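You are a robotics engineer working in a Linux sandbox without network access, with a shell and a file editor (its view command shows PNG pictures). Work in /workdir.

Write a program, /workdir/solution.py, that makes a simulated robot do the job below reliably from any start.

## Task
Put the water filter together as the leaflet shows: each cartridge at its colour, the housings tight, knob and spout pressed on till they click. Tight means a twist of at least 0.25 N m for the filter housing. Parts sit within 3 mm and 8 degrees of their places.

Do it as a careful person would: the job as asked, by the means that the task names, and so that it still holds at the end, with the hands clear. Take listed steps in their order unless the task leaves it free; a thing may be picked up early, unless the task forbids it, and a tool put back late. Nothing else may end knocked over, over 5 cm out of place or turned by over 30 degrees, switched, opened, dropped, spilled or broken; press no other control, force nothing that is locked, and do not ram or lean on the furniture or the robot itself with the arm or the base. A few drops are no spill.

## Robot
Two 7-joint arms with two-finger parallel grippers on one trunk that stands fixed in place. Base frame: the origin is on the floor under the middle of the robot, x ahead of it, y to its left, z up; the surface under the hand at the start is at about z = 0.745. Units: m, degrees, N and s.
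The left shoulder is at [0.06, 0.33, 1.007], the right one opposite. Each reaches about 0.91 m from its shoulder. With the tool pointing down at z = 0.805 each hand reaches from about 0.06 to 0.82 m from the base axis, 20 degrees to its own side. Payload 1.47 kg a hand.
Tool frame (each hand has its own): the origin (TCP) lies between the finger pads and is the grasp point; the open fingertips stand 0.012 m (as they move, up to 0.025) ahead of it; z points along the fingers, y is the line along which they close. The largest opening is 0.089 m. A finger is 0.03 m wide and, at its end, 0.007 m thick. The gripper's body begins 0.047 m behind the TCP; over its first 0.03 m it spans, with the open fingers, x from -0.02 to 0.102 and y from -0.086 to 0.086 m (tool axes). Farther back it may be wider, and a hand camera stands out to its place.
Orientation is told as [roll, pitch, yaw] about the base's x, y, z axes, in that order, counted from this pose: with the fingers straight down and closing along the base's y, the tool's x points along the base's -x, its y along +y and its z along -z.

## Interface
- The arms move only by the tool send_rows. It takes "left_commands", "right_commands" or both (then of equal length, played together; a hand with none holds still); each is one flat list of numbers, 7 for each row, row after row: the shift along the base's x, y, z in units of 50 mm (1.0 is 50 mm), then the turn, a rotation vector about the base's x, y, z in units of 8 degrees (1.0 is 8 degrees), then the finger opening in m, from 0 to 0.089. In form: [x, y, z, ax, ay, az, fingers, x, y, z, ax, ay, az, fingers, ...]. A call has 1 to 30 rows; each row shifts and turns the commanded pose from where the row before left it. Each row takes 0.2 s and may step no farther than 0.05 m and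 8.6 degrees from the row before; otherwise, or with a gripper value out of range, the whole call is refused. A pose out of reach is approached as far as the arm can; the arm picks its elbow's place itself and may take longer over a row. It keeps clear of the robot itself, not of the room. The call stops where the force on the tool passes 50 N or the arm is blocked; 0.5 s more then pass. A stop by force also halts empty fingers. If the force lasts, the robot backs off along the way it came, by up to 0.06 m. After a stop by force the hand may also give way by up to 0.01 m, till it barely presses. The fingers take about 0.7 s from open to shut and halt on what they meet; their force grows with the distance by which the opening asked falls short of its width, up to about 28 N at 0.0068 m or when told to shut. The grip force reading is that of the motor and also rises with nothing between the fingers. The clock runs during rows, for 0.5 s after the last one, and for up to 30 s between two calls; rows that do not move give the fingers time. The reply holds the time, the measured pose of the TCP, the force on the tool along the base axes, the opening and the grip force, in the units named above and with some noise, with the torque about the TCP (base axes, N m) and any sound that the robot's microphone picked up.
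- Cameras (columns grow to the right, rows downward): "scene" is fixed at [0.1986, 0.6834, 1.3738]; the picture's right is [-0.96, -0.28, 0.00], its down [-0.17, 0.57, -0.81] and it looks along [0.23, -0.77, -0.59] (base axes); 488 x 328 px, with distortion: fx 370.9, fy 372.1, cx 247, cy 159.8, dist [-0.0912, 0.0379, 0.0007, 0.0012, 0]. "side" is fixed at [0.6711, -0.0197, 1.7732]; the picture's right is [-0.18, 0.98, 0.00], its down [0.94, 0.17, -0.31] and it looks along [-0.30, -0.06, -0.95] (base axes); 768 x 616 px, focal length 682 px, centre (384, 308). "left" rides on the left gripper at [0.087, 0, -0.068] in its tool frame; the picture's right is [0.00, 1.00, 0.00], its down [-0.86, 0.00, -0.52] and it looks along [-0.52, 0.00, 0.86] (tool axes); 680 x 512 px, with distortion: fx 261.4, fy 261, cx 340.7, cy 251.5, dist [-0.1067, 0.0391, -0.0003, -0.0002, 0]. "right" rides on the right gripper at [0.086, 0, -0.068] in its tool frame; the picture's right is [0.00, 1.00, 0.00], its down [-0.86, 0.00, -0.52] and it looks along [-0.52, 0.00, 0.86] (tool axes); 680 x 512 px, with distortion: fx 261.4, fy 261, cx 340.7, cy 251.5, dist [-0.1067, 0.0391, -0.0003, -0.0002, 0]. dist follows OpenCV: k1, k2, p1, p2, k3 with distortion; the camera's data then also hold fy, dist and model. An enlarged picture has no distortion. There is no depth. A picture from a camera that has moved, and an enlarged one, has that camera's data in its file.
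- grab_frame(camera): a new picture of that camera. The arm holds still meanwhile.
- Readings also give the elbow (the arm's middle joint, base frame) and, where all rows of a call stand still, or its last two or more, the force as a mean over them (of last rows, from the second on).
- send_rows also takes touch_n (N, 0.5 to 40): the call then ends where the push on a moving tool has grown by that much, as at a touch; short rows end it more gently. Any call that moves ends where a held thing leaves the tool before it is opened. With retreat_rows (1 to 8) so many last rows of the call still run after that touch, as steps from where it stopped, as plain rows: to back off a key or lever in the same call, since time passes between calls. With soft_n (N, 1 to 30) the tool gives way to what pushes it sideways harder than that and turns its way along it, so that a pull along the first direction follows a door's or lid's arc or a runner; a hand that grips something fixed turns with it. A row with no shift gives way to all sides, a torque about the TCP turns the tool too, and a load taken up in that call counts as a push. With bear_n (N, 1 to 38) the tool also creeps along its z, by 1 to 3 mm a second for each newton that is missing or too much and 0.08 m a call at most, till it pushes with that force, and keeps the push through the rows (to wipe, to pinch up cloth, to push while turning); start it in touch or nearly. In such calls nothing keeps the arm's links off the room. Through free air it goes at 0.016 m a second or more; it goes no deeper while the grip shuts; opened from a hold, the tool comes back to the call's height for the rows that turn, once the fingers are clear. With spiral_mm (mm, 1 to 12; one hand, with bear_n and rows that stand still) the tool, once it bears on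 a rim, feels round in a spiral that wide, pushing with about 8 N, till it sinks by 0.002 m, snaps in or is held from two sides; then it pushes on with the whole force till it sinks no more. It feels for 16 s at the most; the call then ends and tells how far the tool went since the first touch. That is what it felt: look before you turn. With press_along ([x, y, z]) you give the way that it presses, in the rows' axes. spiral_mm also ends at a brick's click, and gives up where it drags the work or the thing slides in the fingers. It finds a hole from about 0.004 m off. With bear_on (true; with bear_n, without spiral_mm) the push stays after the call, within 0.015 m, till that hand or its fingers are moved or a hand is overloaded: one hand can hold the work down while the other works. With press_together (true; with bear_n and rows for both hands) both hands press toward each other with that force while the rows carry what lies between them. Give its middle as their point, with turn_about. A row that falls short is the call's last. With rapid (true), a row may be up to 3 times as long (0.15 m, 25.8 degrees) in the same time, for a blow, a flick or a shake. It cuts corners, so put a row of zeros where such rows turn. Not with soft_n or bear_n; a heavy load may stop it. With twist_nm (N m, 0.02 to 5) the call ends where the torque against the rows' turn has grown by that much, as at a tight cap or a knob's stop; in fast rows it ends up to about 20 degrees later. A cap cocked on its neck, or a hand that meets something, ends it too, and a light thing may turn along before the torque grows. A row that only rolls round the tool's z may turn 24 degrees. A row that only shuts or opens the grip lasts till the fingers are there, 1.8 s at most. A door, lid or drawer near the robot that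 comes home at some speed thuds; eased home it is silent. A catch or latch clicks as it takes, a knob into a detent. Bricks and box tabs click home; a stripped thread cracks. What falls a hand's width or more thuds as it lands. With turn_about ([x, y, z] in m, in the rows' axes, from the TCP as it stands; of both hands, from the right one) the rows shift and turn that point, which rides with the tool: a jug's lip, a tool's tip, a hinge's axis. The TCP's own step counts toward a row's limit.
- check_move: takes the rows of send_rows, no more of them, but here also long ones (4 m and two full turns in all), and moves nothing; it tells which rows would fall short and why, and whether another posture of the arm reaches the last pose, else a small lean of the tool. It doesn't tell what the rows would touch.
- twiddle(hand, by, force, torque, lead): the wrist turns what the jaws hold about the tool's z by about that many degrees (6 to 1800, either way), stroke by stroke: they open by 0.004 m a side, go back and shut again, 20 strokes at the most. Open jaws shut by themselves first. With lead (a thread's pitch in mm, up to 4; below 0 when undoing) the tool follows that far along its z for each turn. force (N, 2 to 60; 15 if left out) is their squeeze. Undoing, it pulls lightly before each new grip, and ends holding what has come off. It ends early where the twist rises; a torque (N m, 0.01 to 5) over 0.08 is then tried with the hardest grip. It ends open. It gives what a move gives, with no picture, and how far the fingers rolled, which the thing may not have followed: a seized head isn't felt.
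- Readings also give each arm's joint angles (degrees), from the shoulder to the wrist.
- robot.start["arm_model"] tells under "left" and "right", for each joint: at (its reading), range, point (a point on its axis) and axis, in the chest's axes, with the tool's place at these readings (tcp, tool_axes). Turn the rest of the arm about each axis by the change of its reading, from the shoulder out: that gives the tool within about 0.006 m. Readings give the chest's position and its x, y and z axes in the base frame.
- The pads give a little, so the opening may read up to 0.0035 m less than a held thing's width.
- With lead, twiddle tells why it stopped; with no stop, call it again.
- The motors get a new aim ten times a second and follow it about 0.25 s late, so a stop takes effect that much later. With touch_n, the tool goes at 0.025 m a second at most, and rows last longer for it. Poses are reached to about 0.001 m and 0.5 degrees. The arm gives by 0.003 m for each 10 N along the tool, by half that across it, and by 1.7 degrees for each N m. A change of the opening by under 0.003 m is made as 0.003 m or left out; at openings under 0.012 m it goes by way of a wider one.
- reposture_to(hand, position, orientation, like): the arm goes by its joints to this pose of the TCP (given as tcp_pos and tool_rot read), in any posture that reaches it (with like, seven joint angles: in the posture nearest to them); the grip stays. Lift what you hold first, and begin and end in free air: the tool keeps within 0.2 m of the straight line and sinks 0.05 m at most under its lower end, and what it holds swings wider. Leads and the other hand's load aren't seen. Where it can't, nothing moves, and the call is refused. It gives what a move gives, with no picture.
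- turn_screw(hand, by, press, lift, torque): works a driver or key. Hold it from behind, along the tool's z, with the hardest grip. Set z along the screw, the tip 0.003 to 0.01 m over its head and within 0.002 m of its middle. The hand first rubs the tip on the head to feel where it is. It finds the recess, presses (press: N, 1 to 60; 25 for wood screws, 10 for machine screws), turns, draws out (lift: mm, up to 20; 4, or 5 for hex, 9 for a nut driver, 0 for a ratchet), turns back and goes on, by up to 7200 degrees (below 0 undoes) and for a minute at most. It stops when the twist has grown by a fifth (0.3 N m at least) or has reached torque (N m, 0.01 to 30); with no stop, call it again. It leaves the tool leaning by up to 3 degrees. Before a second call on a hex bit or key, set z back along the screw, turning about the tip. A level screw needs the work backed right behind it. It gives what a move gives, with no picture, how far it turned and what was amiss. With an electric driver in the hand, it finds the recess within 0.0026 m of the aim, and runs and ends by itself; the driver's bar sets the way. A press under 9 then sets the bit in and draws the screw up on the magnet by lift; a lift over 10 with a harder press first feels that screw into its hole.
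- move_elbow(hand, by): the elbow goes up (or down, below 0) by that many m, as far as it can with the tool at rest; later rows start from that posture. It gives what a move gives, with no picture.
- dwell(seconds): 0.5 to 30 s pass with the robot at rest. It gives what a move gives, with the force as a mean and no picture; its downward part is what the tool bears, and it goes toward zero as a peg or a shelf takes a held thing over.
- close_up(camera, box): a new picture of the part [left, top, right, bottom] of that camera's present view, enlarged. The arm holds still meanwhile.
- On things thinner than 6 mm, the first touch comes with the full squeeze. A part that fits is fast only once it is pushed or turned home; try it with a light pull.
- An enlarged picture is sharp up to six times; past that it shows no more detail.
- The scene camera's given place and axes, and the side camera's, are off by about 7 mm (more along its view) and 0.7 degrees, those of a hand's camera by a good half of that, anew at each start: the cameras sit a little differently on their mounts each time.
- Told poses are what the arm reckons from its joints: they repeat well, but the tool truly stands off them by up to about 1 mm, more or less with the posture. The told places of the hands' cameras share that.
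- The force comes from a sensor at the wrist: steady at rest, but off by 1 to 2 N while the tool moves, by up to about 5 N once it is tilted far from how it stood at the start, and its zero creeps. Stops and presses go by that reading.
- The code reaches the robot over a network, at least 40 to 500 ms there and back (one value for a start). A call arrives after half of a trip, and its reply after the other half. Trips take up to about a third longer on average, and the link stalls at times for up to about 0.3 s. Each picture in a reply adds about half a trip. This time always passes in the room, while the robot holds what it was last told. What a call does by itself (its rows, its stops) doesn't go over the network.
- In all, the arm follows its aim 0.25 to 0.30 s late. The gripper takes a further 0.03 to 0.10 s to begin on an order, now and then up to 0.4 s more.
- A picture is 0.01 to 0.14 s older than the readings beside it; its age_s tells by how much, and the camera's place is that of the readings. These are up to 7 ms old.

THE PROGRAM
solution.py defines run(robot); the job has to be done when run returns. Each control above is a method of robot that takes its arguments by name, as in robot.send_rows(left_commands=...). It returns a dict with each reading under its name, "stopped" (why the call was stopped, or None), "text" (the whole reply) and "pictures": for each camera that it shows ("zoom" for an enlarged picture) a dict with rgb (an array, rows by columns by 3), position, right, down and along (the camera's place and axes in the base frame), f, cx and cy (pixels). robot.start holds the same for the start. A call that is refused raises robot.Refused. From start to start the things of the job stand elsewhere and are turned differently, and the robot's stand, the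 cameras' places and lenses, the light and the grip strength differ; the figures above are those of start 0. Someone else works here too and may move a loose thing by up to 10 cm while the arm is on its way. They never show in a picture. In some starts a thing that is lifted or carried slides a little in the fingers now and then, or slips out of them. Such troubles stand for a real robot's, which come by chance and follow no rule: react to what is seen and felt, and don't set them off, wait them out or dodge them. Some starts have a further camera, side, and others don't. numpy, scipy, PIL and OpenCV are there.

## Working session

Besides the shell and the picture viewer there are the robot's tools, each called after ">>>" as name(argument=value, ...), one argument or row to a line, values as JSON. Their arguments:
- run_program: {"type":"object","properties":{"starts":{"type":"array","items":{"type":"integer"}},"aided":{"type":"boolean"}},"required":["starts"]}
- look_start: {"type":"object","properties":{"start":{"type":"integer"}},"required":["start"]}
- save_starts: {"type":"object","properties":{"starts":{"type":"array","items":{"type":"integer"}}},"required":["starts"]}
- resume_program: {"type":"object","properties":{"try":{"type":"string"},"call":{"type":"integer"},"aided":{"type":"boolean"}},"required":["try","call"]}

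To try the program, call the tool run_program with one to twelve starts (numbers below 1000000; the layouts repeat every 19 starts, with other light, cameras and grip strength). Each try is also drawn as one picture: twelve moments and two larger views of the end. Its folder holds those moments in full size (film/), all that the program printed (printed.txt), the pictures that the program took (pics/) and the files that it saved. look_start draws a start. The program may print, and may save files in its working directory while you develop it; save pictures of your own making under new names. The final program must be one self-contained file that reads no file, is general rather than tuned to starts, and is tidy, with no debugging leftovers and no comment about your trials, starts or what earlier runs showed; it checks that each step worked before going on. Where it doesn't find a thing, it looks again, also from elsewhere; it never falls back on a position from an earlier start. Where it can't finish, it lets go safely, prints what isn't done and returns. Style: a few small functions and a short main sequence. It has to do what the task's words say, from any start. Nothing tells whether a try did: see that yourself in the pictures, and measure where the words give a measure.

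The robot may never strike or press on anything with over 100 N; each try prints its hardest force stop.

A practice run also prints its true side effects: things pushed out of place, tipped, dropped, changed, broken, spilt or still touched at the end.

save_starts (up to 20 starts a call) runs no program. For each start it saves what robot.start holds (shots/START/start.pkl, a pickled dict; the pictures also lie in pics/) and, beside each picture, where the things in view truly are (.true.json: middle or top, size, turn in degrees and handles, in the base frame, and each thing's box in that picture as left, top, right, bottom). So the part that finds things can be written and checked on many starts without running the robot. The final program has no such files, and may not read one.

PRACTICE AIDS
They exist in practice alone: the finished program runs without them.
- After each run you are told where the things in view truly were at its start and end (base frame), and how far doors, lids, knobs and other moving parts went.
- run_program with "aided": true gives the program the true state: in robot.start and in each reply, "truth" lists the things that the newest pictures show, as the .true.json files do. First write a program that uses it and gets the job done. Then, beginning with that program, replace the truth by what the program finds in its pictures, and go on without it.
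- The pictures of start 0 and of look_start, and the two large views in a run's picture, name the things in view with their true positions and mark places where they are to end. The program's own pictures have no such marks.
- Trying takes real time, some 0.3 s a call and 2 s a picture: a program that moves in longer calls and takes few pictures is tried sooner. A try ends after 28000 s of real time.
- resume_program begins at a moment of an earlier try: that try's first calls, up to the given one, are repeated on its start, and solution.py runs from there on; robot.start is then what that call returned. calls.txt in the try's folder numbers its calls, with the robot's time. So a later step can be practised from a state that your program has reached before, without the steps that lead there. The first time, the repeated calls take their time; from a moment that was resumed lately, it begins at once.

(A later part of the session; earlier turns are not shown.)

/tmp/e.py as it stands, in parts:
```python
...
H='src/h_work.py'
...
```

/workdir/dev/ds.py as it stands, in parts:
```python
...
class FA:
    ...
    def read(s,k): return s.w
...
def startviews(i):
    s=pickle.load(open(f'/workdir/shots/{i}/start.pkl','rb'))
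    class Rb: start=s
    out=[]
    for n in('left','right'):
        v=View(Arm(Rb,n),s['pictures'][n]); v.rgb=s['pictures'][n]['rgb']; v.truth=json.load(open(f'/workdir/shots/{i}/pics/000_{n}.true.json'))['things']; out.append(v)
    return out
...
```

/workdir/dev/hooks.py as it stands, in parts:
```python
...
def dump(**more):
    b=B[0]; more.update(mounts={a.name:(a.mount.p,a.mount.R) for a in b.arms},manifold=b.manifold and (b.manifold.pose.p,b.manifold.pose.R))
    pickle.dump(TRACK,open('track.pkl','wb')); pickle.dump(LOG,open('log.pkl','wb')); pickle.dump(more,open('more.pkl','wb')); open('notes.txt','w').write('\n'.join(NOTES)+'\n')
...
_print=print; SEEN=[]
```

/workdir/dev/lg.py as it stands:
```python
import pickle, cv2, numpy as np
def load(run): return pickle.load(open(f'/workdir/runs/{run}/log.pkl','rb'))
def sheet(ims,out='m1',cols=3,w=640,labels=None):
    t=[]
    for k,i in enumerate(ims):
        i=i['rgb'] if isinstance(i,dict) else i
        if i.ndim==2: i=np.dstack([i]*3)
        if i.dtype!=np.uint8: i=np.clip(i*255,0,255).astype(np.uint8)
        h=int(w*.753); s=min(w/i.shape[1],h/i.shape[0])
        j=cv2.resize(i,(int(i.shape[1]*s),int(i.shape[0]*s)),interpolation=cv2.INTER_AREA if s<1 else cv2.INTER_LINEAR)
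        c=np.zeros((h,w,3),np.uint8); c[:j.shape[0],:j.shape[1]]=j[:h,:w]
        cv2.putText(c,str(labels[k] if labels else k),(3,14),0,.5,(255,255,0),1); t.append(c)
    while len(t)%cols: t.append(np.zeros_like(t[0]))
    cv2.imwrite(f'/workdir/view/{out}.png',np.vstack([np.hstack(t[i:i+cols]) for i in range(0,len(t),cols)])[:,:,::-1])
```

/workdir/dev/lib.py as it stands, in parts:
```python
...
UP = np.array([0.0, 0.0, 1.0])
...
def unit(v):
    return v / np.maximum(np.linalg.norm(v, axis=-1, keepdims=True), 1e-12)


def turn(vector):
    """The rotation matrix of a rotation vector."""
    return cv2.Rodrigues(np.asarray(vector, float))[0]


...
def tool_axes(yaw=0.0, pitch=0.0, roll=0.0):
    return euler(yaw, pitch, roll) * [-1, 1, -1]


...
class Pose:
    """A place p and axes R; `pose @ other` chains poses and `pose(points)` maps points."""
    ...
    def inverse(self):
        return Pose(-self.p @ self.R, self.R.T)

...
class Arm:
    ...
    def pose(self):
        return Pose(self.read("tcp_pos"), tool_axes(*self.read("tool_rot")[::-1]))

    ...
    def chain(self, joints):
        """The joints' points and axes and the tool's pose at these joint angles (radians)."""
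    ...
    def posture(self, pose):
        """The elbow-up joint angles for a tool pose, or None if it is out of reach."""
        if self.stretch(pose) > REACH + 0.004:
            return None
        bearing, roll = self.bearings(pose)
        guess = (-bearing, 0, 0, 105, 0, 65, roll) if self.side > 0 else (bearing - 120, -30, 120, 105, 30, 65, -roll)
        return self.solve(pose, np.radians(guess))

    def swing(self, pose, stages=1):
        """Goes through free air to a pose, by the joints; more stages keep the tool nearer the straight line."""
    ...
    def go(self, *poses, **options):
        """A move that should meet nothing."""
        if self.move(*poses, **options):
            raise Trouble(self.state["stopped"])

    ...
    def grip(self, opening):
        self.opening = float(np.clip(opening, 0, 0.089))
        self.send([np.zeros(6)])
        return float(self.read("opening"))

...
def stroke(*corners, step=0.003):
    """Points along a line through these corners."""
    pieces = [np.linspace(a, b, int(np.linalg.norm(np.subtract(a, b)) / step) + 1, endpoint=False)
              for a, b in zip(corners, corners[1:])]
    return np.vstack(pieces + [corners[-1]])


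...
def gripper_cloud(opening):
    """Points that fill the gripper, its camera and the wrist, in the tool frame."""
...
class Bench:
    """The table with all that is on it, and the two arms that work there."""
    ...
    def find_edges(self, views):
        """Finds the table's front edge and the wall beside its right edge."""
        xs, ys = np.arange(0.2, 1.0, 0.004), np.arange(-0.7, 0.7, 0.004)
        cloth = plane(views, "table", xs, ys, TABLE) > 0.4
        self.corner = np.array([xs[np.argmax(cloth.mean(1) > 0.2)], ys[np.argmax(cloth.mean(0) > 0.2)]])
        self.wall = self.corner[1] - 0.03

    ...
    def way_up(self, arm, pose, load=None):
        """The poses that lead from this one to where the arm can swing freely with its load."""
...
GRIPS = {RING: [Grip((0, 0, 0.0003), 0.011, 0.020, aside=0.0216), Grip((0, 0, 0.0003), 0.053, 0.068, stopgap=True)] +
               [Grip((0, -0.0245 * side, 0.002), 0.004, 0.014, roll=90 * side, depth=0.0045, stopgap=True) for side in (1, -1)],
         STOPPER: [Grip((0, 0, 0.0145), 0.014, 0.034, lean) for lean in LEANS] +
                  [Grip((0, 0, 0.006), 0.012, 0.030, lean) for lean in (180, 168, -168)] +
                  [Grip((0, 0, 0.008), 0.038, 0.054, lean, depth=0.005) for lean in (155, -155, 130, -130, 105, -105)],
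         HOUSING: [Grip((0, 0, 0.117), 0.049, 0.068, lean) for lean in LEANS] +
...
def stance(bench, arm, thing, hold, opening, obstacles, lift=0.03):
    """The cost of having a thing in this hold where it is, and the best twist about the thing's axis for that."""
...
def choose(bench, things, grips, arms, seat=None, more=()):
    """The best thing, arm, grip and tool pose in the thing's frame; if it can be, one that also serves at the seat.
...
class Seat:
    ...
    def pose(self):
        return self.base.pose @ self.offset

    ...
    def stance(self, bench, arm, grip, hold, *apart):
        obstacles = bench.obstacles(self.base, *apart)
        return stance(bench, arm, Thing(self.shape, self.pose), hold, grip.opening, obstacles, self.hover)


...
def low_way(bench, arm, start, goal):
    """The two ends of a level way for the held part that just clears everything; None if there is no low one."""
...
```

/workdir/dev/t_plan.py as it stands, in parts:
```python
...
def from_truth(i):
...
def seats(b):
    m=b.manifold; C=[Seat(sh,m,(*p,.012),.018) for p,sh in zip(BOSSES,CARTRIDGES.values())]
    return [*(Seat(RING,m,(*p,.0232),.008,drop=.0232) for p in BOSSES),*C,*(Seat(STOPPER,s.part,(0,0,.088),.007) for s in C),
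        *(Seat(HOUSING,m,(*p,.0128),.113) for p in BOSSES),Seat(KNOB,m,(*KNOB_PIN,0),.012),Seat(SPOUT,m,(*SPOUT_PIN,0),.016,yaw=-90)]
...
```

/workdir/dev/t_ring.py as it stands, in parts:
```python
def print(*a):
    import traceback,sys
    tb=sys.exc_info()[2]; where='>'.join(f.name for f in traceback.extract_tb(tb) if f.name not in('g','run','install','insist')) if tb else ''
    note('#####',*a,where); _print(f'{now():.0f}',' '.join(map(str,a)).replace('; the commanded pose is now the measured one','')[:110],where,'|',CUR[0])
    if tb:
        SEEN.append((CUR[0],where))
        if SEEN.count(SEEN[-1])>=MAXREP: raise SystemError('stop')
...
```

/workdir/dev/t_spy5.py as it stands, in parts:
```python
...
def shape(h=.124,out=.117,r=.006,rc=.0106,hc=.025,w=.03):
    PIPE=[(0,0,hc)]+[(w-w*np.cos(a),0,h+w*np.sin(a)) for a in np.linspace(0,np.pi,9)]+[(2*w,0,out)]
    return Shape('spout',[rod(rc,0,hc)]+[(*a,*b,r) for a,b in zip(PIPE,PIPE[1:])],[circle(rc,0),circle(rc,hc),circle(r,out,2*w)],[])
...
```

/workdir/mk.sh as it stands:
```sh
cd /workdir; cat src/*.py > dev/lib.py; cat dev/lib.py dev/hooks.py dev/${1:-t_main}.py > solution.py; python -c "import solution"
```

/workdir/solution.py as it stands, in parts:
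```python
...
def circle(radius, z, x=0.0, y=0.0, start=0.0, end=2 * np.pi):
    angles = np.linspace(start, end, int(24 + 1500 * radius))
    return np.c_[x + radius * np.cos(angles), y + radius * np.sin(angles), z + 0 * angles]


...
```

```bash
cd /workdir/dev && cat t_plan.py && cat > t_first.py <<'E'
from ds import *
import t_plan
def bulge(A,j):
    p,a,t=A.chain(j); e=p[3]-0.085*a[3]; w=p[4]-0.085*a[3]
    return stroke(e,w*0.7+e*0.3,step=0.03),t
def gap(P,b):
    return np.hypot(np.maximum(0,b.corner[0]-0.13-P[:,0]),np.maximum(0,P[:,1]-b.wall)).min()
if __name__=='__main__':
  for i in list(range(38))+[39,47,52,56,103]:
    s=pickle.load(open(f'../shots/{i}/start.pkl','rb'))
    class Rb: start=s
    b=Bench(Rb); A=b.arms[1]; b.find_edges(startviews(i))
    j0=np.radians(A.read('joint angles')); goal=Pose((0.6,-0.2,1.09),tool_axes(-180,15)); j1=A.posture(goal)
    G=[];H=[];Z=[]
    for sh in np.linspace(0,1,40):
        P,t=bulge(A,j0+sh*(j1-j0)); G.append(gap(P,b)); h=t(gripper_cloud(0.012)); H.append(gap(h,b)); Z.append(h[:,2].min())
    print(i,b.corner.round(3),A.pose.p.round(2),f'bulge start {G[0]:.3f} min {min(G):.3f} at {np.argmin(G)} | hand start {H[0]:.3f} min {min(H):.3f} z {min(Z):.2f}',np.degrees(j0).round().astype(int))
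E
python t_first.py
```

```text
from ds import *
import sys,time,t_det
from t_det import SH
def from_truth(i):
    b=bench(i); T=truth(i); U={}
    for t in T: U[(t['name'],round(t['centre'][0]/.03+.37),round(t['centre'][1]/.03+.37))]=t
    T=list(U.values()); m=json.load(open('man.json'))[str(i)]
    b.manifold=Thing(MANIFOLD,Pose((*m,.775))); b.wall=min(b.manifold.pose.p[1]-.52,-.415)
    cl=[b.manifold.pose(grid((-0.05,0.05),(-0.195,0.125),(-0.028,0),step=0.005))]
    for t in T:
        c=np.array(t['centre'])
        if t['name'] in SH:
            sh=SH[t['name']][0]
            if sh is SPOUT: R=euler(t['yaw'],2); p=np.r_[c[:2]-.0285*R[:2,0],.755]
            elif t['tilt']>45: R=euler(t['yaw'],90); p=c-.07*R[:,2]
            else: R=np.eye(3); p=np.r_[c[:2],t['foot_top_z'][0]]
            th=Thing(sh,Pose(p,R))
            if not any(o.shape is sh and np.linalg.norm(o.middle-th.middle)<.02 for o in b.loose): b.loose.append(th)
    b.clutter=np.vstack(cl); return b
def seats(b):
    m=b.manifold; C=[Seat(sh,m,(*p,.012),.018) for p,sh in zip(BOSSES,CARTRIDGES.values())]
    return [*(Seat(RING,m,(*p,.0232),.008,drop=.0232) for p in BOSSES),*C,*(Seat(STOPPER,s.part,(0,0,.088),.007) for s in C),
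        *(Seat(HOUSING,m,(*p,.0128),.113) for p in BOSSES),Seat(KNOB,m,(*KNOB_PIN,0),.012),Seat(SPOUT,m,(*SPOUT_PIN,0),.016,yaw=-90)]
def plan(b,C,s):
    t,a,g,G=choose(b,C,GRIPS[s.shape],b.arms,s); c=stance(b,a,t,g.hold,g.opening,b.obstacles(t))[0]
    o=f' {t.shape.name[:3]}{a.name[0].upper()}{angle((t.pose@G).axis,-UP):.0f}:{c:.0f}'; b.loose.remove(t)
    if not g.fitting:
        a.held,a.hold,a.style=t,G.inverse(),g; k=b.arms[a is b.arms[0]]; t.pose=meeting(b,a,k); offer=t.pose@G; a.held=None
        j=a.posture(offer); o+=f'>g{GRIPS[s.shape].index(g)}'+('' if j is not None else 'NOPOSE')
        try: _,a,g,G=choose(b,[t],[x for x in GRIPS[s.shape] if x.fitting],[k],s,[offer(gripper_cloud(w)) for w in(g.width,g.opening)])
        except Trouble: return o+'TAKEFAIL'
        j2=a.posture((t.pose@G).back(.18)); o+=f't{GRIPS[s.shape].index(g)}'+('' if j2 is not None else 'NOPOSE')
        if VERB: print(o,np.degrees(j).round() if j is not None else j,np.degrees(j2).round() if j2 is not None else j2)
    return o+f'/{s.stance(b,a,g,g.hold)[0]:.0f}'
VERB=False
if __name__=='__main__':
  for i in map(int,sys.argv[1:]):
    b=from_truth(i); o=f'{i}:'; t0=time.time()
    for s in seats(b):
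        C=[t for t in b.loose if t.shape is s.shape]
        if not C: o+=' '+s.shape.name[:3]+'?'; b.fitted.append(s.part); continue
        try: o+=plan(b,C,s)
        except Trouble as e: o+=f' {s.shape.name[:3]}FAIL'
        s.part.pose=s.pose+-s.drop*UP; b.fitted.append(s.part)
        if s.shape in PUSHES or s.shape is HOUSING:
            try: choose(b,[s.part],PUSHES.get(s.shape,GRIPS[HOUSING][:1]),b.arms)
            except Trouble: o+=' PUSHFAIL'
    print(o,f'{time.time()-t0:.0f}s',flush=True)
0 [ 0.228 -0.496] [ 0.37 -0.34  1.1 ] bulge start 0.190 min 0.190 at 0 | hand start 0.130 min 0.117 z 1.06 [-56 -43  34 123  22  94 152]
1 [ 0.376 -0.392] [ 0.4  -0.22  1.04] bulge start 0.002 min 0.002 at 0 | hand start 0.145 min 0.119 z 1.02 [  65  -31  -38  127  -19   79 -145]
2 [ 0.38  -0.392] [ 0.44 -0.16  1.03] bulge start 0.055 min 0.055 at 0 | hand start 0.214 min 0.169 z 1.00 [  56  -14  -28  120   -7   73 -149]
3 [ 0.376 -0.392] [ 0.42 -0.2   1.04] bulge start 0.000 min 0.000 at 0 | hand start 0.166 min 0.123 z 1.01 [  80  -33  -48  124  -24   80 -138]
4 [ 0.38  -0.448] [ 0.39 -0.25  1.09] bulge start 0.023 min 0.023 at 0 | hand start 0.176 min 0.152 z 1.06 [  76  -41  -42  121  -26   92 -139]
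5 [ 0.28  -0.556] [ 0.39 -0.25  1.08] bulge start 0.073 min 0.073 at 0 | hand start 0.281 min 0.262 z 1.06 [  68  -38  -38  123  -22   89 -143]
6 [ 0.332 -0.444] [ 0.42 -0.2   1.08] bulge start 0.049 min 0.049 at 0 | hand start 0.222 min 0.198 z 1.05 [  61  -23  -33  117  -12   83 -148]
7 [ 0.376 -0.392] [ 0.42 -0.2   1.04] bulge start 0.001 min 0.000 at 1 | hand start 0.173 min 0.129 z 1.01 [  80  -31  -48  123  -23   79 -139]
8 [ 0.328 -0.452] [ 0.43 -0.16  1.02] bulge start 0.075 min 0.075 at 0 | hand start 0.267 min 0.223 z 1.00 [  59  -16  -32  122   -9   72 -148]
9 [ 0.328 -0.384] [ 0.36 -0.15  1.1 ] bulge start 0.013 min 0.013 at 0 | hand start 0.210 min 0.162 z 1.06 [  65  -28  -26  118  -12   88 -137]
10 [ 0.284 -0.496] [ 0.41 -0.35  1.03] bulge start 0.188 min 0.188 at 0 | hand start 0.129 min 0.118 z 1.00 [-61 -40  44 130  27  81 152]
11 [ 0.372 -0.488] [ 0.39 -0.32  1.08] bulge start 0.043 min 0.043 at 0 | hand start 0.142 min 0.134 z 1.05 [  58  -42  -38  125  -25   90 -152]
12 [ 0.372 -0.496] [ 0.4  -0.22  1.09] bulge start 0.067 min 0.067 at 0 | hand start 0.251 min 0.221 z 1.06 [  78  -35  -43  117  -24   90 -139]
13 [ 0.332 -0.392] [ 0.43 -0.18  1.04] bulge start 0.035 min 0.035 at 0 | hand start 0.192 min 0.165 z 1.01 [  43  -17  -18  122   -5   74 -153]
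14 [ 0.328 -0.388] [ 0.43 -0.17  1.02] bulge start 0.031 min 0.031 at 0 | hand start 0.192 min 0.162 z 1.00 [  43  -16  -18  123   -5   72 -153]
15 [ 0.376 -0.4  ] [ 0.47 -0.24  1.01] bulge start 0.010 min 0.007 at 2 | hand start 0.136 min 0.103 z 0.99 [  70  -19  -51  121  -15   72 -155]
16 [ 0.372 -0.544] [ 0.34 -0.2   1.12] bulge start 0.140 min 0.140 at 0 | hand start 0.327 min 0.312 z 1.06 [  67  -37  -27  121  -16   93 -136]
17 [ 0.236 -0.536] [ 0.37 -0.28  1.12] bulge start 0.056 min 0.056 at 0 | hand start 0.232 min 0.228 z 1.06 [  56  -39  -30  120  -18   94 -150]
18 [ 0.34  -0.388] [ 0.38 -0.11  1.08] bulge start 0.048 min 0.048 at 0 | hand start 0.253 min 0.166 z 1.05 [  56  -20  -18  118   -6   81 -140]
19 [ 0.236 -0.496] [ 0.43 -0.32  1.01] bulge start 0.191 min 0.191 at 0 | hand start 0.155 min 0.140 z 0.98 [-58 -35  48 130  26  76 158]
20 [ 0.38  -0.392] [ 0.43 -0.18  1.01] bulge start 0.032 min 0.032 at 1 | hand start 0.189 min 0.151 z 0.98 [  65  -20  -38  126  -13   71 -146]
21 [ 0.384 -0.388] [ 0.43 -0.17  1.04] bulge start 0.048 min 0.048 at 1 | hand start 0.197 min 0.162 z 1.01 [  56  -16  -28  120   -8   75 -149]
22 [ 0.376 -0.396] [ 0.42 -0.2   1.02] bulge start 0.000 min 0.000 at 0 | hand start 0.171 min 0.126 z 0.99 [  80  -32  -49  127  -24   76 -138]
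23 [ 0.38 -0.44] [ 0.43 -0.17  1.06] bulge start 0.047 min 0.047 at 0 | hand start 0.245 min 0.194 z 1.04 [  84  -26  -49  116  -20   82 -139]
24 [ 0.276 -0.544] [ 0.35 -0.3   1.12] bulge start 0.083 min 0.083 at 0 | hand start 0.223 min 0.221 z 1.06 [  51  -41  -28  122  -18   95 -152]
25 [ 0.324 -0.44 ] [ 0.35 -0.17  1.11] bulge start 0.043 min 0.043 at 0 | hand start 0.243 min 0.218 z 1.06 [  64  -32  -25  119  -13   91 -138]
26 [ 0.376 -0.392] [ 0.44 -0.14  1.02] bulge start 0.062 min 0.062 at 4 | hand start 0.234 min 0.170 z 0.99 [  58  -11  -28  119   -5   71 -148]
27 [ 0.332 -0.436] [ 0.35 -0.17  1.1 ] bulge start 0.048 min 0.048 at 0 | hand start 0.246 min 0.214 z 1.06 [  63  -31  -25  121  -13   88 -138]
28 [ 0.332 -0.388] [ 0.41 -0.22  1.06] bulge start 0.000 min 0.000 at 0 | hand start 0.143 min 0.125 z 1.04 [  55  -27  -30  123  -13   81 -150]
29 [ 0.272 -0.5  ] [ 0.45 -0.29  1.05] bulge start 0.067 min 0.067 at 0 | hand start 0.185 min 0.174 z 1.02 [  48  -22  -35  121  -13   78 -163]
30 [ 0.376 -0.492] [ 0.4  -0.23  1.09] bulge start 0.064 min 0.064 at 0 | hand start 0.244 min 0.214 z 1.06 [  78  -36  -44  119  -24   89 -139]
31 [ 0.38 -0.5 ] [ 0.41 -0.22  1.04] bulge start 0.072 min 0.072 at 0 | hand start 0.256 min 0.218 z 1.01 [  78  -36  -46  126  -26   82 -138]
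32 [ 0.332 -0.392] [ 0.37 -0.14  1.1 ] bulge start 0.035 min 0.035 at 0 | hand start 0.232 min 0.170 z 1.06 [  58  -24  -20  117   -8   86 -140]
33 [ 0.328 -0.392] [ 0.42 -0.2   1.03] bulge start 0.008 min 0.008 at 0 | hand start 0.167 min 0.142 z 1.00 [  54  -23  -29  126  -11   74 -150]
34 [ 0.376 -0.392] [ 0.43 -0.16  1.04] bulge start 0.049 min 0.049 at 0 | hand start 0.206 min 0.168 z 1.02 [  56  -16  -28  119   -8   76 -149]
35 [ 0.38 -0.54] [ 0.44 -0.31  1.01] bulge start 0.257 min 0.257 at 0 | hand start 0.213 min 0.194 z 0.99 [-65 -38  55 127  31  79 156]
36 [ 0.236 -0.54 ] [ 0.37 -0.28  1.11] bulge start 0.060 min 0.060 at 0 | hand start 0.237 min 0.232 z 1.06 [  55  -39  -30  121  -18   94 -150]
37 [ 0.38  -0.388] [ 0.36 -0.15  1.11] bulge start 0.056 min 0.056 at 0 | hand start 0.220 min 0.166 z 1.06 [  60  -25  -21  115   -9   88 -140]
39 [ 0.376 -0.404] [ 0.42 -0.19  1.03] bulge start 0.010 min 0.010 at 0 | hand start 0.189 min 0.143 z 1.00 [  81  -30  -49  125  -23   77 -139]
47 [ 0.324 -0.388] [ 0.41 -0.22  1.07] bulge start 0.001 min 0.001 at 0 | hand start 0.150 min 0.131 z 1.04 [  55  -26  -30  122  -12   81 -150]
52 [ 0.324 -0.4  ] [ 0.42 -0.19  1.01] bulge start 0.034 min 0.034 at 0 | hand start 0.185 min 0.160 z 0.98 [  42  -19  -19  128   -6   70 -154]
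56 [ 0.38  -0.392] [ 0.42 -0.18  1.08] bulge start 0.006 min 0.006 at 0 | hand start 0.185 min 0.143 z 1.06 [  82  -28  -47  115  -20   85 -140]
103 [ 0.328 -0.448] [ 0.4  -0.23  1.05] bulge start 0.026 min 0.026 at 0 | hand start 0.198 min 0.174 z 1.03 [  66  -32  -38  126  -19   81 -145]
```

```bash
cd /workdir && cat > dev/t_peek.py <<'E'
def run(robot):
    b=Bench(robot); L,A=b.arms
    L.grip(0.089)
    for k,(p,target) in enumerate((((0.42,0.15,1.25),(0.2,-0.4,1.45)),((0.55,0.05,1.2),(0.15,-0.45,1.4)))):
        p=np.array(p); z=unit(np.array(target)-p); y=unit(np.cross(z,UP)); x=np.cross(y,z)
        R=np.c_[x,y,z]@turn([0,np.radians(25),0])
        ang=Rotation.from_matrix(R*[-1,1,-1]).as_euler('xyz',degrees=True)
        try:
            r=robot.reposture_to(hand='left',position=p.tolist(),orientation=ang.tolist())
            cv2.imwrite(f'peek{k}.png',robot.grab_frame(camera='left')['pictures']['left']['rgb'][...,::-1])
        except robot.Refused as e: _print(e)
E
sh mk.sh t_peek
```

```text
(no output)
```

>>> run_program(
  starts=[103,3],
)

```text
start 103: the program ran to its end; ended at 2 s after 3 calls; force stops 0; side effects: none; picture: runs/063_start103/film.png
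truly, at the start (base frame, m): seal ring middle [0.406, 0.135, 0.758], turned -5.0 degrees; sediment cartridge middle [0.666, 0.225, 0.792], turned 140.0 degrees; cartridge stopper middle [0.634, 0.155, 0.757], turned -107.0 degrees; seal ring middle [0.398, 0.049, 0.758], turned -5.0 degrees; carbon cartridge middle [0.554, 0.319, 0.792], turned -155.0 degrees; cartridge stopper middle [0.467, 0.268, 0.757], turned -94.0 degrees; seal ring middle [0.389, -0.038, 0.758], turned -5.0 degrees; ceramic cartridge middle [0.374, 0.264, 0.792], turned 18.0 degrees; cartridge stopper middle [0.617, 0.328, 0.757], turned -97.0 degrees; filter housing middle [0.687, -0.292, 0.771], turned 0.0 degrees; filter housing middle [0.555, -0.333, 0.771], turned 78.0 degrees; filter housing middle [0.501, -0.206, 0.771], turned -89.0 degrees; swan spout middle [0.636, -0.025, 0.835], turned -101.0 degrees; tap knob middle [0.395, -0.133, 0.755], turned -122.0 degrees; seal rest middle [0.398, 0.049, 0.75], turned -95.0 degrees; spout stand middle [0.639, -0.01, 0.759], turned -101.0 degrees
truly, at the end (base frame, m): seal ring middle [0.406, 0.135, 0.758], turned -5.0 degrees; sediment cartridge middle [0.666, 0.225, 0.792], turned 140.0 degrees; cartridge stopper middle [0.634, 0.155, 0.757], turned -107.0 degrees; seal ring middle [0.398, 0.049, 0.758], turned -5.0 degrees; carbon cartridge middle [0.554, 0.319, 0.792], turned -155.0 degrees; cartridge stopper middle [0.467, 0.268, 0.757], turned -94.0 degrees; seal ring middle [0.389, -0.038, 0.758], turned -5.0 degrees; ceramic cartridge middle [0.374, 0.264, 0.792], turned 18.0 degrees; cartridge stopper middle [0.617, 0.328, 0.757], turned -97.0 degrees; filter housing middle [0.687, -0.292, 0.771], turned 0.0 degrees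; filter housing middle [0.555, -0.333, 0.771], turned 78.0 degrees; filter housing middle [0.501, -0.206, 0.771], turned -89.0 degrees; swan spout middle [0.636, -0.025, 0.835], turned -101.0 degrees; tap knob middle [0.395, -0.133, 0.755], turned -122.0 degrees; seal rest middle [0.398, 0.049, 0.75], turned -95.0 degrees; spout stand middle [0.639, -0.01, 0.759], turned -101.0 degrees
it found no way there; nothing moved
it found no way there; nothing moved

start 3: the program ran to its end; ended at 1 s after 3 calls; force stops 0; side effects: none; picture: runs/063_start3/film.png
truly, at the start (base frame, m): seal ring middle [0.477, 0.168, 0.758], turned 6.0 degrees; sediment cartridge middle [0.718, 0.194, 0.792], turned -158.0 degrees; cartridge stopper middle [0.653, 0.174, 0.757], turned -144.0 degrees; seal ring middle [0.486, 0.081, 0.758], turned 6.0 degrees; carbon cartridge middle [0.577, 0.323, 0.792], turned 8.0 degrees; cartridge stopper middle [0.643, 0.385, 0.757], turned -175.0 degrees; seal ring middle [0.495, -0.005, 0.758], turned 6.0 degrees; ceramic cartridge middle [0.697, 0.261, 0.792], turned 114.0 degrees; cartridge stopper middle [0.761, 0.096, 0.757], turned -70.0 degrees; filter housing middle [0.71, -0.192, 0.771], turned -108.0 degrees; filter housing middle [0.723, -0.291, 0.771], turned -86.0 degrees; filter housing middle [0.523, -0.26, 0.771], turned 151.0 degrees; swan spout middle [0.678, -0.044, 0.835], turned -81.0 degrees; tap knob middle [0.466, -0.089, 0.755], turned 60.0 degrees; brown studded roller middle [0.465, 0.585, 0.76], turned -90.0 degrees; red studded roller middle [0.47, 0.66, 0.76], turned -90.0 degrees
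truly, at the end (base frame, m): seal ring middle [0.477, 0.168, 0.758], turned 6.0 degrees; sediment cartridge middle [0.718, 0.194, 0.792], turned -158.0 degrees; cartridge stopper middle [0.653, 0.174, 0.757], turned -144.0 degrees; seal ring middle [0.486, 0.081, 0.758], turned 6.0 degrees; carbon cartridge middle [0.577, 0.323, 0.792], turned 8.0 degrees; cartridge stopper middle [0.643, 0.385, 0.757], turned -175.0 degrees; seal ring middle [0.495, -0.005, 0.758], turned 6.0 degrees; ceramic cartridge middle [0.697, 0.261, 0.792], turned 114.0 degrees; cartridge stopper middle [0.761, 0.096, 0.757], turned -70.0 degrees; filter housing middle [0.71, -0.192, 0.771], turned -108.0 degrees; filter housing middle [0.723, -0.291, 0.771], turned -86.0 degrees; filter housing middle [0.523, -0.26, 0.771], turned 151.0 degrees; swan spout middle [0.678, -0.044, 0.835], turned -81.0 degrees; tap knob middle [0.466, -0.089, 0.755], turned 60.0 degrees; brown studded roller middle [0.465, 0.585, 0.76], turned -90.0 degrees; red studded roller middle [0.47, 0.66, 0.76], turned -90.0 degrees
it found no way there; nothing moved
it found no way there; nothing moved
```

```bash
cd /workdir && cat > dev/t_peek.py <<'E'
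def run(robot):
    b=Bench(robot); L,A=b.arms
    L.swing(Pose((0.45,0.2,1.1),tool_axes(-100,0)))
    L.go(Pose((0.45,0.12,1.15),tool_axes(-100,-75)))
    pickle.dump(robot.grab_frame(camera='left')['pictures']['left'],open('peek.pkl','wb'))
E
sh mk.sh t_peek
```

```text
(no output)
```

>>> run_program(
  starts=[103,3],
)

```text
start 103: the program ran to its end; ended at 10 s after 3 calls; force stops 0; side effects: none; picture: runs/064_start103/film.png
truly, at the start (base frame, m): seal ring middle [0.406, 0.135, 0.758], turned -5.0 degrees; sediment cartridge middle [0.666, 0.225, 0.792], turned 140.0 degrees; cartridge stopper middle [0.634, 0.155, 0.757], turned -107.0 degrees; seal ring middle [0.398, 0.049, 0.758], turned -5.0 degrees; carbon cartridge middle [0.554, 0.319, 0.792], turned -155.0 degrees; cartridge stopper middle [0.467, 0.268, 0.757], turned -94.0 degrees; seal ring middle [0.389, -0.038, 0.758], turned -5.0 degrees; ceramic cartridge middle [0.374, 0.264, 0.792], turned 18.0 degrees; cartridge stopper middle [0.617, 0.328, 0.757], turned -97.0 degrees; filter housing middle [0.687, -0.292, 0.771], turned 0.0 degrees; filter housing middle [0.555, -0.333, 0.771], turned 78.0 degrees; filter housing middle [0.501, -0.206, 0.771], turned -89.0 degrees; swan spout middle [0.636, -0.025, 0.835], turned -101.0 degrees; tap knob middle [0.395, -0.133, 0.755], turned -122.0 degrees; seal rest middle [0.398, 0.049, 0.75], turned -95.0 degrees; spout stand middle [0.639, -0.01, 0.759], turned -101.0 degrees
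truly, at the end (base frame, m): seal ring middle [0.406, 0.135, 0.758], turned -5.0 degrees; sediment cartridge middle [0.666, 0.225, 0.792], turned 140.0 degrees; cartridge stopper middle [0.634, 0.155, 0.757], turned -107.0 degrees; seal ring middle [0.398, 0.049, 0.758], turned -5.0 degrees; carbon cartridge middle [0.554, 0.319, 0.792], turned -155.0 degrees; cartridge stopper middle [0.467, 0.268, 0.757], turned -94.0 degrees; seal ring middle [0.389, -0.038, 0.758], turned -5.0 degrees; ceramic cartridge middle [0.374, 0.264, 0.792], turned 18.0 degrees; cartridge stopper middle [0.617, 0.328, 0.757], turned -97.0 degrees; filter housing middle [0.687, -0.292, 0.771], turned 0.0 degrees; filter housing middle [0.555, -0.333, 0.771], turned 78.0 degrees; filter housing middle [0.501, -0.206, 0.771], turned -89.0 degrees; swan spout middle [0.636, -0.025, 0.835], turned -101.0 degrees; tap knob middle [0.395, -0.133, 0.755], turned -122.0 degrees; seal rest middle [0.398, 0.049, 0.75], turned -95.0 degrees; spout stand middle [0.639, -0.01, 0.759], turned -101.0 degrees

start 3: the program ran to its end; ended at 5 s after 3 calls; force stops 0; side effects: none; picture: runs/064_start3/film.png
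truly, at the start (base frame, m): seal ring middle [0.477, 0.168, 0.758], turned 6.0 degrees; sediment cartridge middle [0.718, 0.194, 0.792], turned -158.0 degrees; cartridge stopper middle [0.653, 0.174, 0.757], turned -144.0 degrees; seal ring middle [0.486, 0.081, 0.758], turned 6.0 degrees; carbon cartridge middle [0.577, 0.323, 0.792], turned 8.0 degrees; cartridge stopper middle [0.643, 0.385, 0.757], turned -175.0 degrees; seal ring middle [0.495, -0.005, 0.758], turned 6.0 degrees; ceramic cartridge middle [0.697, 0.261, 0.792], turned 114.0 degrees; cartridge stopper middle [0.761, 0.096, 0.757], turned -70.0 degrees; filter housing middle [0.71, -0.192, 0.771], turned -108.0 degrees; filter housing middle [0.723, -0.291, 0.771], turned -86.0 degrees; filter housing middle [0.523, -0.26, 0.771], turned 151.0 degrees; swan spout middle [0.678, -0.044, 0.835], turned -81.0 degrees; tap knob middle [0.466, -0.089, 0.755], turned 60.0 degrees; brown studded roller middle [0.465, 0.585, 0.76], turned -90.0 degrees; red studded roller middle [0.47, 0.66, 0.76], turned -90.0 degrees
truly, at the end (base frame, m): seal ring middle [0.477, 0.168, 0.758], turned 6.0 degrees; sediment cartridge middle [0.718, 0.194, 0.792], turned -158.0 degrees; cartridge stopper middle [0.653, 0.174, 0.757], turned -144.0 degrees; seal ring middle [0.486, 0.081, 0.758], turned 6.0 degrees; carbon cartridge middle [0.577, 0.323, 0.792], turned 8.0 degrees; cartridge stopper middle [0.643, 0.385, 0.757], turned -175.0 degrees; seal ring middle [0.495, -0.005, 0.758], turned 6.0 degrees; ceramic cartridge middle [0.697, 0.261, 0.792], turned 114.0 degrees; cartridge stopper middle [0.761, 0.096, 0.757], turned -70.0 degrees; filter housing middle [0.71, -0.192, 0.771], turned -108.0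 degrees; filter housing middle [0.723, -0.291, 0.771], turned -86.0 degrees; filter housing middle [0.523, -0.26, 0.771], turned 151.0 degrees; swan spout middle [0.678, -0.044, 0.835], turned -81.0 degrees; tap knob middle [0.466, -0.089, 0.755], turned 60.0 degrees; seal rest middle [0.486, 0.081, 0.75], turned -84.0 degrees; spout stand middle [0.676, -0.029, 0.759], turned -81.0 degrees
```

```bash
cd /workdir && cat src/*.py > solution.py; python - <<'E'
import pickle,numpy as np,cv2,glob
out=[]
for st,(ex,ey) in((103,(0.22,-0.46)),(3,(0.266,-0.405))):
    P=pickle.load(open(sorted(glob.glob(f'runs/*_start{st}/peek.pkl'))[-1],'rb'))
    im=cv2.resize(np.uint8(255*(P['rgb'][...,::-1]/255)**0.7),None,fx=1.3,fy=1.3)
    R=np.array([P['right'],P['down'],P['along']]); d=P['dist']
    for z in np.arange(0.8,2,0.05):
        l=R@(np.array((ex,ey,z))-P['position']); f=l[:2]/l[2]; q=f@f
        cv2.circle(im,tuple(np.int32(1.3*(f*(1+d[0]*q+d[1]*q*q)*P['f']+[P['cx'],P['cy']]))),2,(0,0,255),-1)
    out.append(im)
cv2.imwrite('view/m1.png',np.hstack(out))
E
```

```text
(no output)
```

View /workdir/view/m1.png

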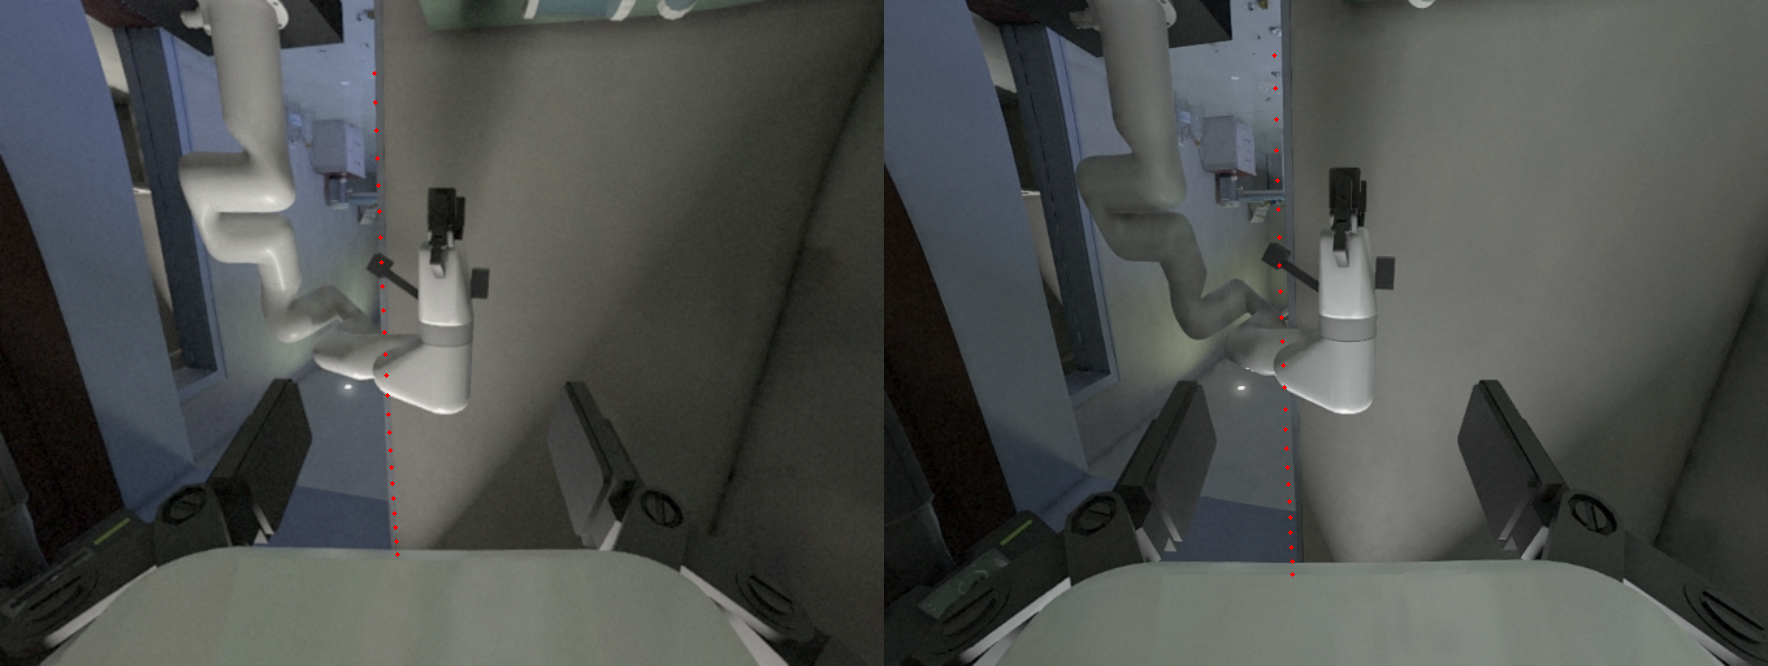

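```bash
cd /workdir/dev && cat > t_elb4.py <<'E'
import sys,t_plan
from ds import *
def follow(A,j,poses):
    out=[]
    for goal in poses:
        for _ in range(2):
            points,axes,tool=A.chain(j)
            J=np.c_[np.cross(axes,tool.p-points),axes].T
            j=j+np.linalg.pinv(J)@np.r_[goal.p-tool.p,Rotation.from_matrix(goal.R@tool.R.T).as_rotvec()]
        out.append(j)
    return out
def gap(b,A,j):
    p,a,t=A.chain(j); return (p[3]-0.1*a[3])[1]-b.wall, p[3]
def descend(b,a,pose,thing):
    way=b.way_up(a,pose,thing); J=follow(a,a.posture(way[-1]),way[::-1]); g=[gap(b,a,j) for j in J]; k=np.argmin([x[0] for x in g])
    return J[-1],g[k]
for i in map(int,sys.argv[1:]):
    b=t_plan.from_truth(i); b.find_edges(startviews(i)); o=f'{i}: '
    def rep(tag,g):
        global o
        if g[0]<0.11: o+=f' {tag} {g[0]:.3f} ({g[1][0]:.2f},{g[1][1]:.2f})'
    for s in t_plan.seats(b):
        C=[t for t in b.loose if t.shape is s.shape]
        if not C: b.fitted.append(s.part); continue
        try: t,a,g,G=choose(b,C,GRIPS[s.shape],b.arms,s)
        except Trouble: o+=' BLOCKED'; b.fitted.append(s.part); continue
        b.loose.remove(t); n=s.shape.name[:3]
        if a.side<0:
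            j,gp=descend(b,a,t.pose@G,t); rep(n+'-pick',gp)
            if g.fitting:
                a.held,a.hold,a.style=t,G.inverse(),g
                tw=s.stance(b,a,g,a.hold)[1]; goal=s.pose@tw@G+s.hover*UP; start=t.pose@G
                rep(n+'-put',descend(b,a,s.pose@tw@G,t)[1])
                if w:=low_way(b,a,start,goal):
                    rv=Rotation.from_matrix(w[1].R@w[0].R.T).as_rotvec(); S=np.linspace(0,1,12)
                    P=[start+x*(w[0].p-start.p) for x in S]+[Pose(w[0].p+x*(w[1].p-w[0].p),turn(x*rv)@w[0].R) for x in S]+[w[1]+x*((s.pose@tw@G).p-w[1].p) for x in S]
                    rep(n+'-low',min((gap(b,a,x) for x in follow(a,j,P)),key=lambda x:x[0]))
                a.held=None
        s.part.pose=s.pose+-s.drop*UP; b.fitted.append(s.part)
    print(o,flush=True)
E
nproc; for k in 0 1 2 3; do (timeout 560 python t_elb4.py $(seq $k 4 18) > /tmp/e$k.txt 2>&1 &) ; done; sleep 240; cat /tmp/e?.txt | sort -n
```

```text
2
0: 
1:  hou-pick 0.088 (0.27,-0.25) hou-pick 0.076 (0.26,-0.26)
2:  hou-pick 0.091 (0.26,-0.24) hou-pick 0.071 (0.26,-0.26)
3:  hou-pick 0.065 (0.27,-0.27) hou-pick 0.093 (0.26,-0.24)
4: 
5: 
6:  hou-pick 0.071 (0.11,-0.30)
7:  hou-pick 0.085 (0.26,-0.25)
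8:  kno-low -0.030 (0.08,-0.43)
9:  hou-pick 0.070 (0.27,-0.26) hou-pick 0.066 (0.24,-0.26) spo-pick 0.102 (0.24,-0.22)
10:  rin-low 0.094 (0.21,-0.35)
11: 
12: 
13:  hou-pick 0.092 (0.08,-0.24) hou-pick 0.082 (0.23,-0.25) kno-low 0.110 (0.06,-0.23)
15:  hou-pick 0.083 (0.24,-0.26) hou-pick 0.097 (0.28,-0.25)
16: 
```

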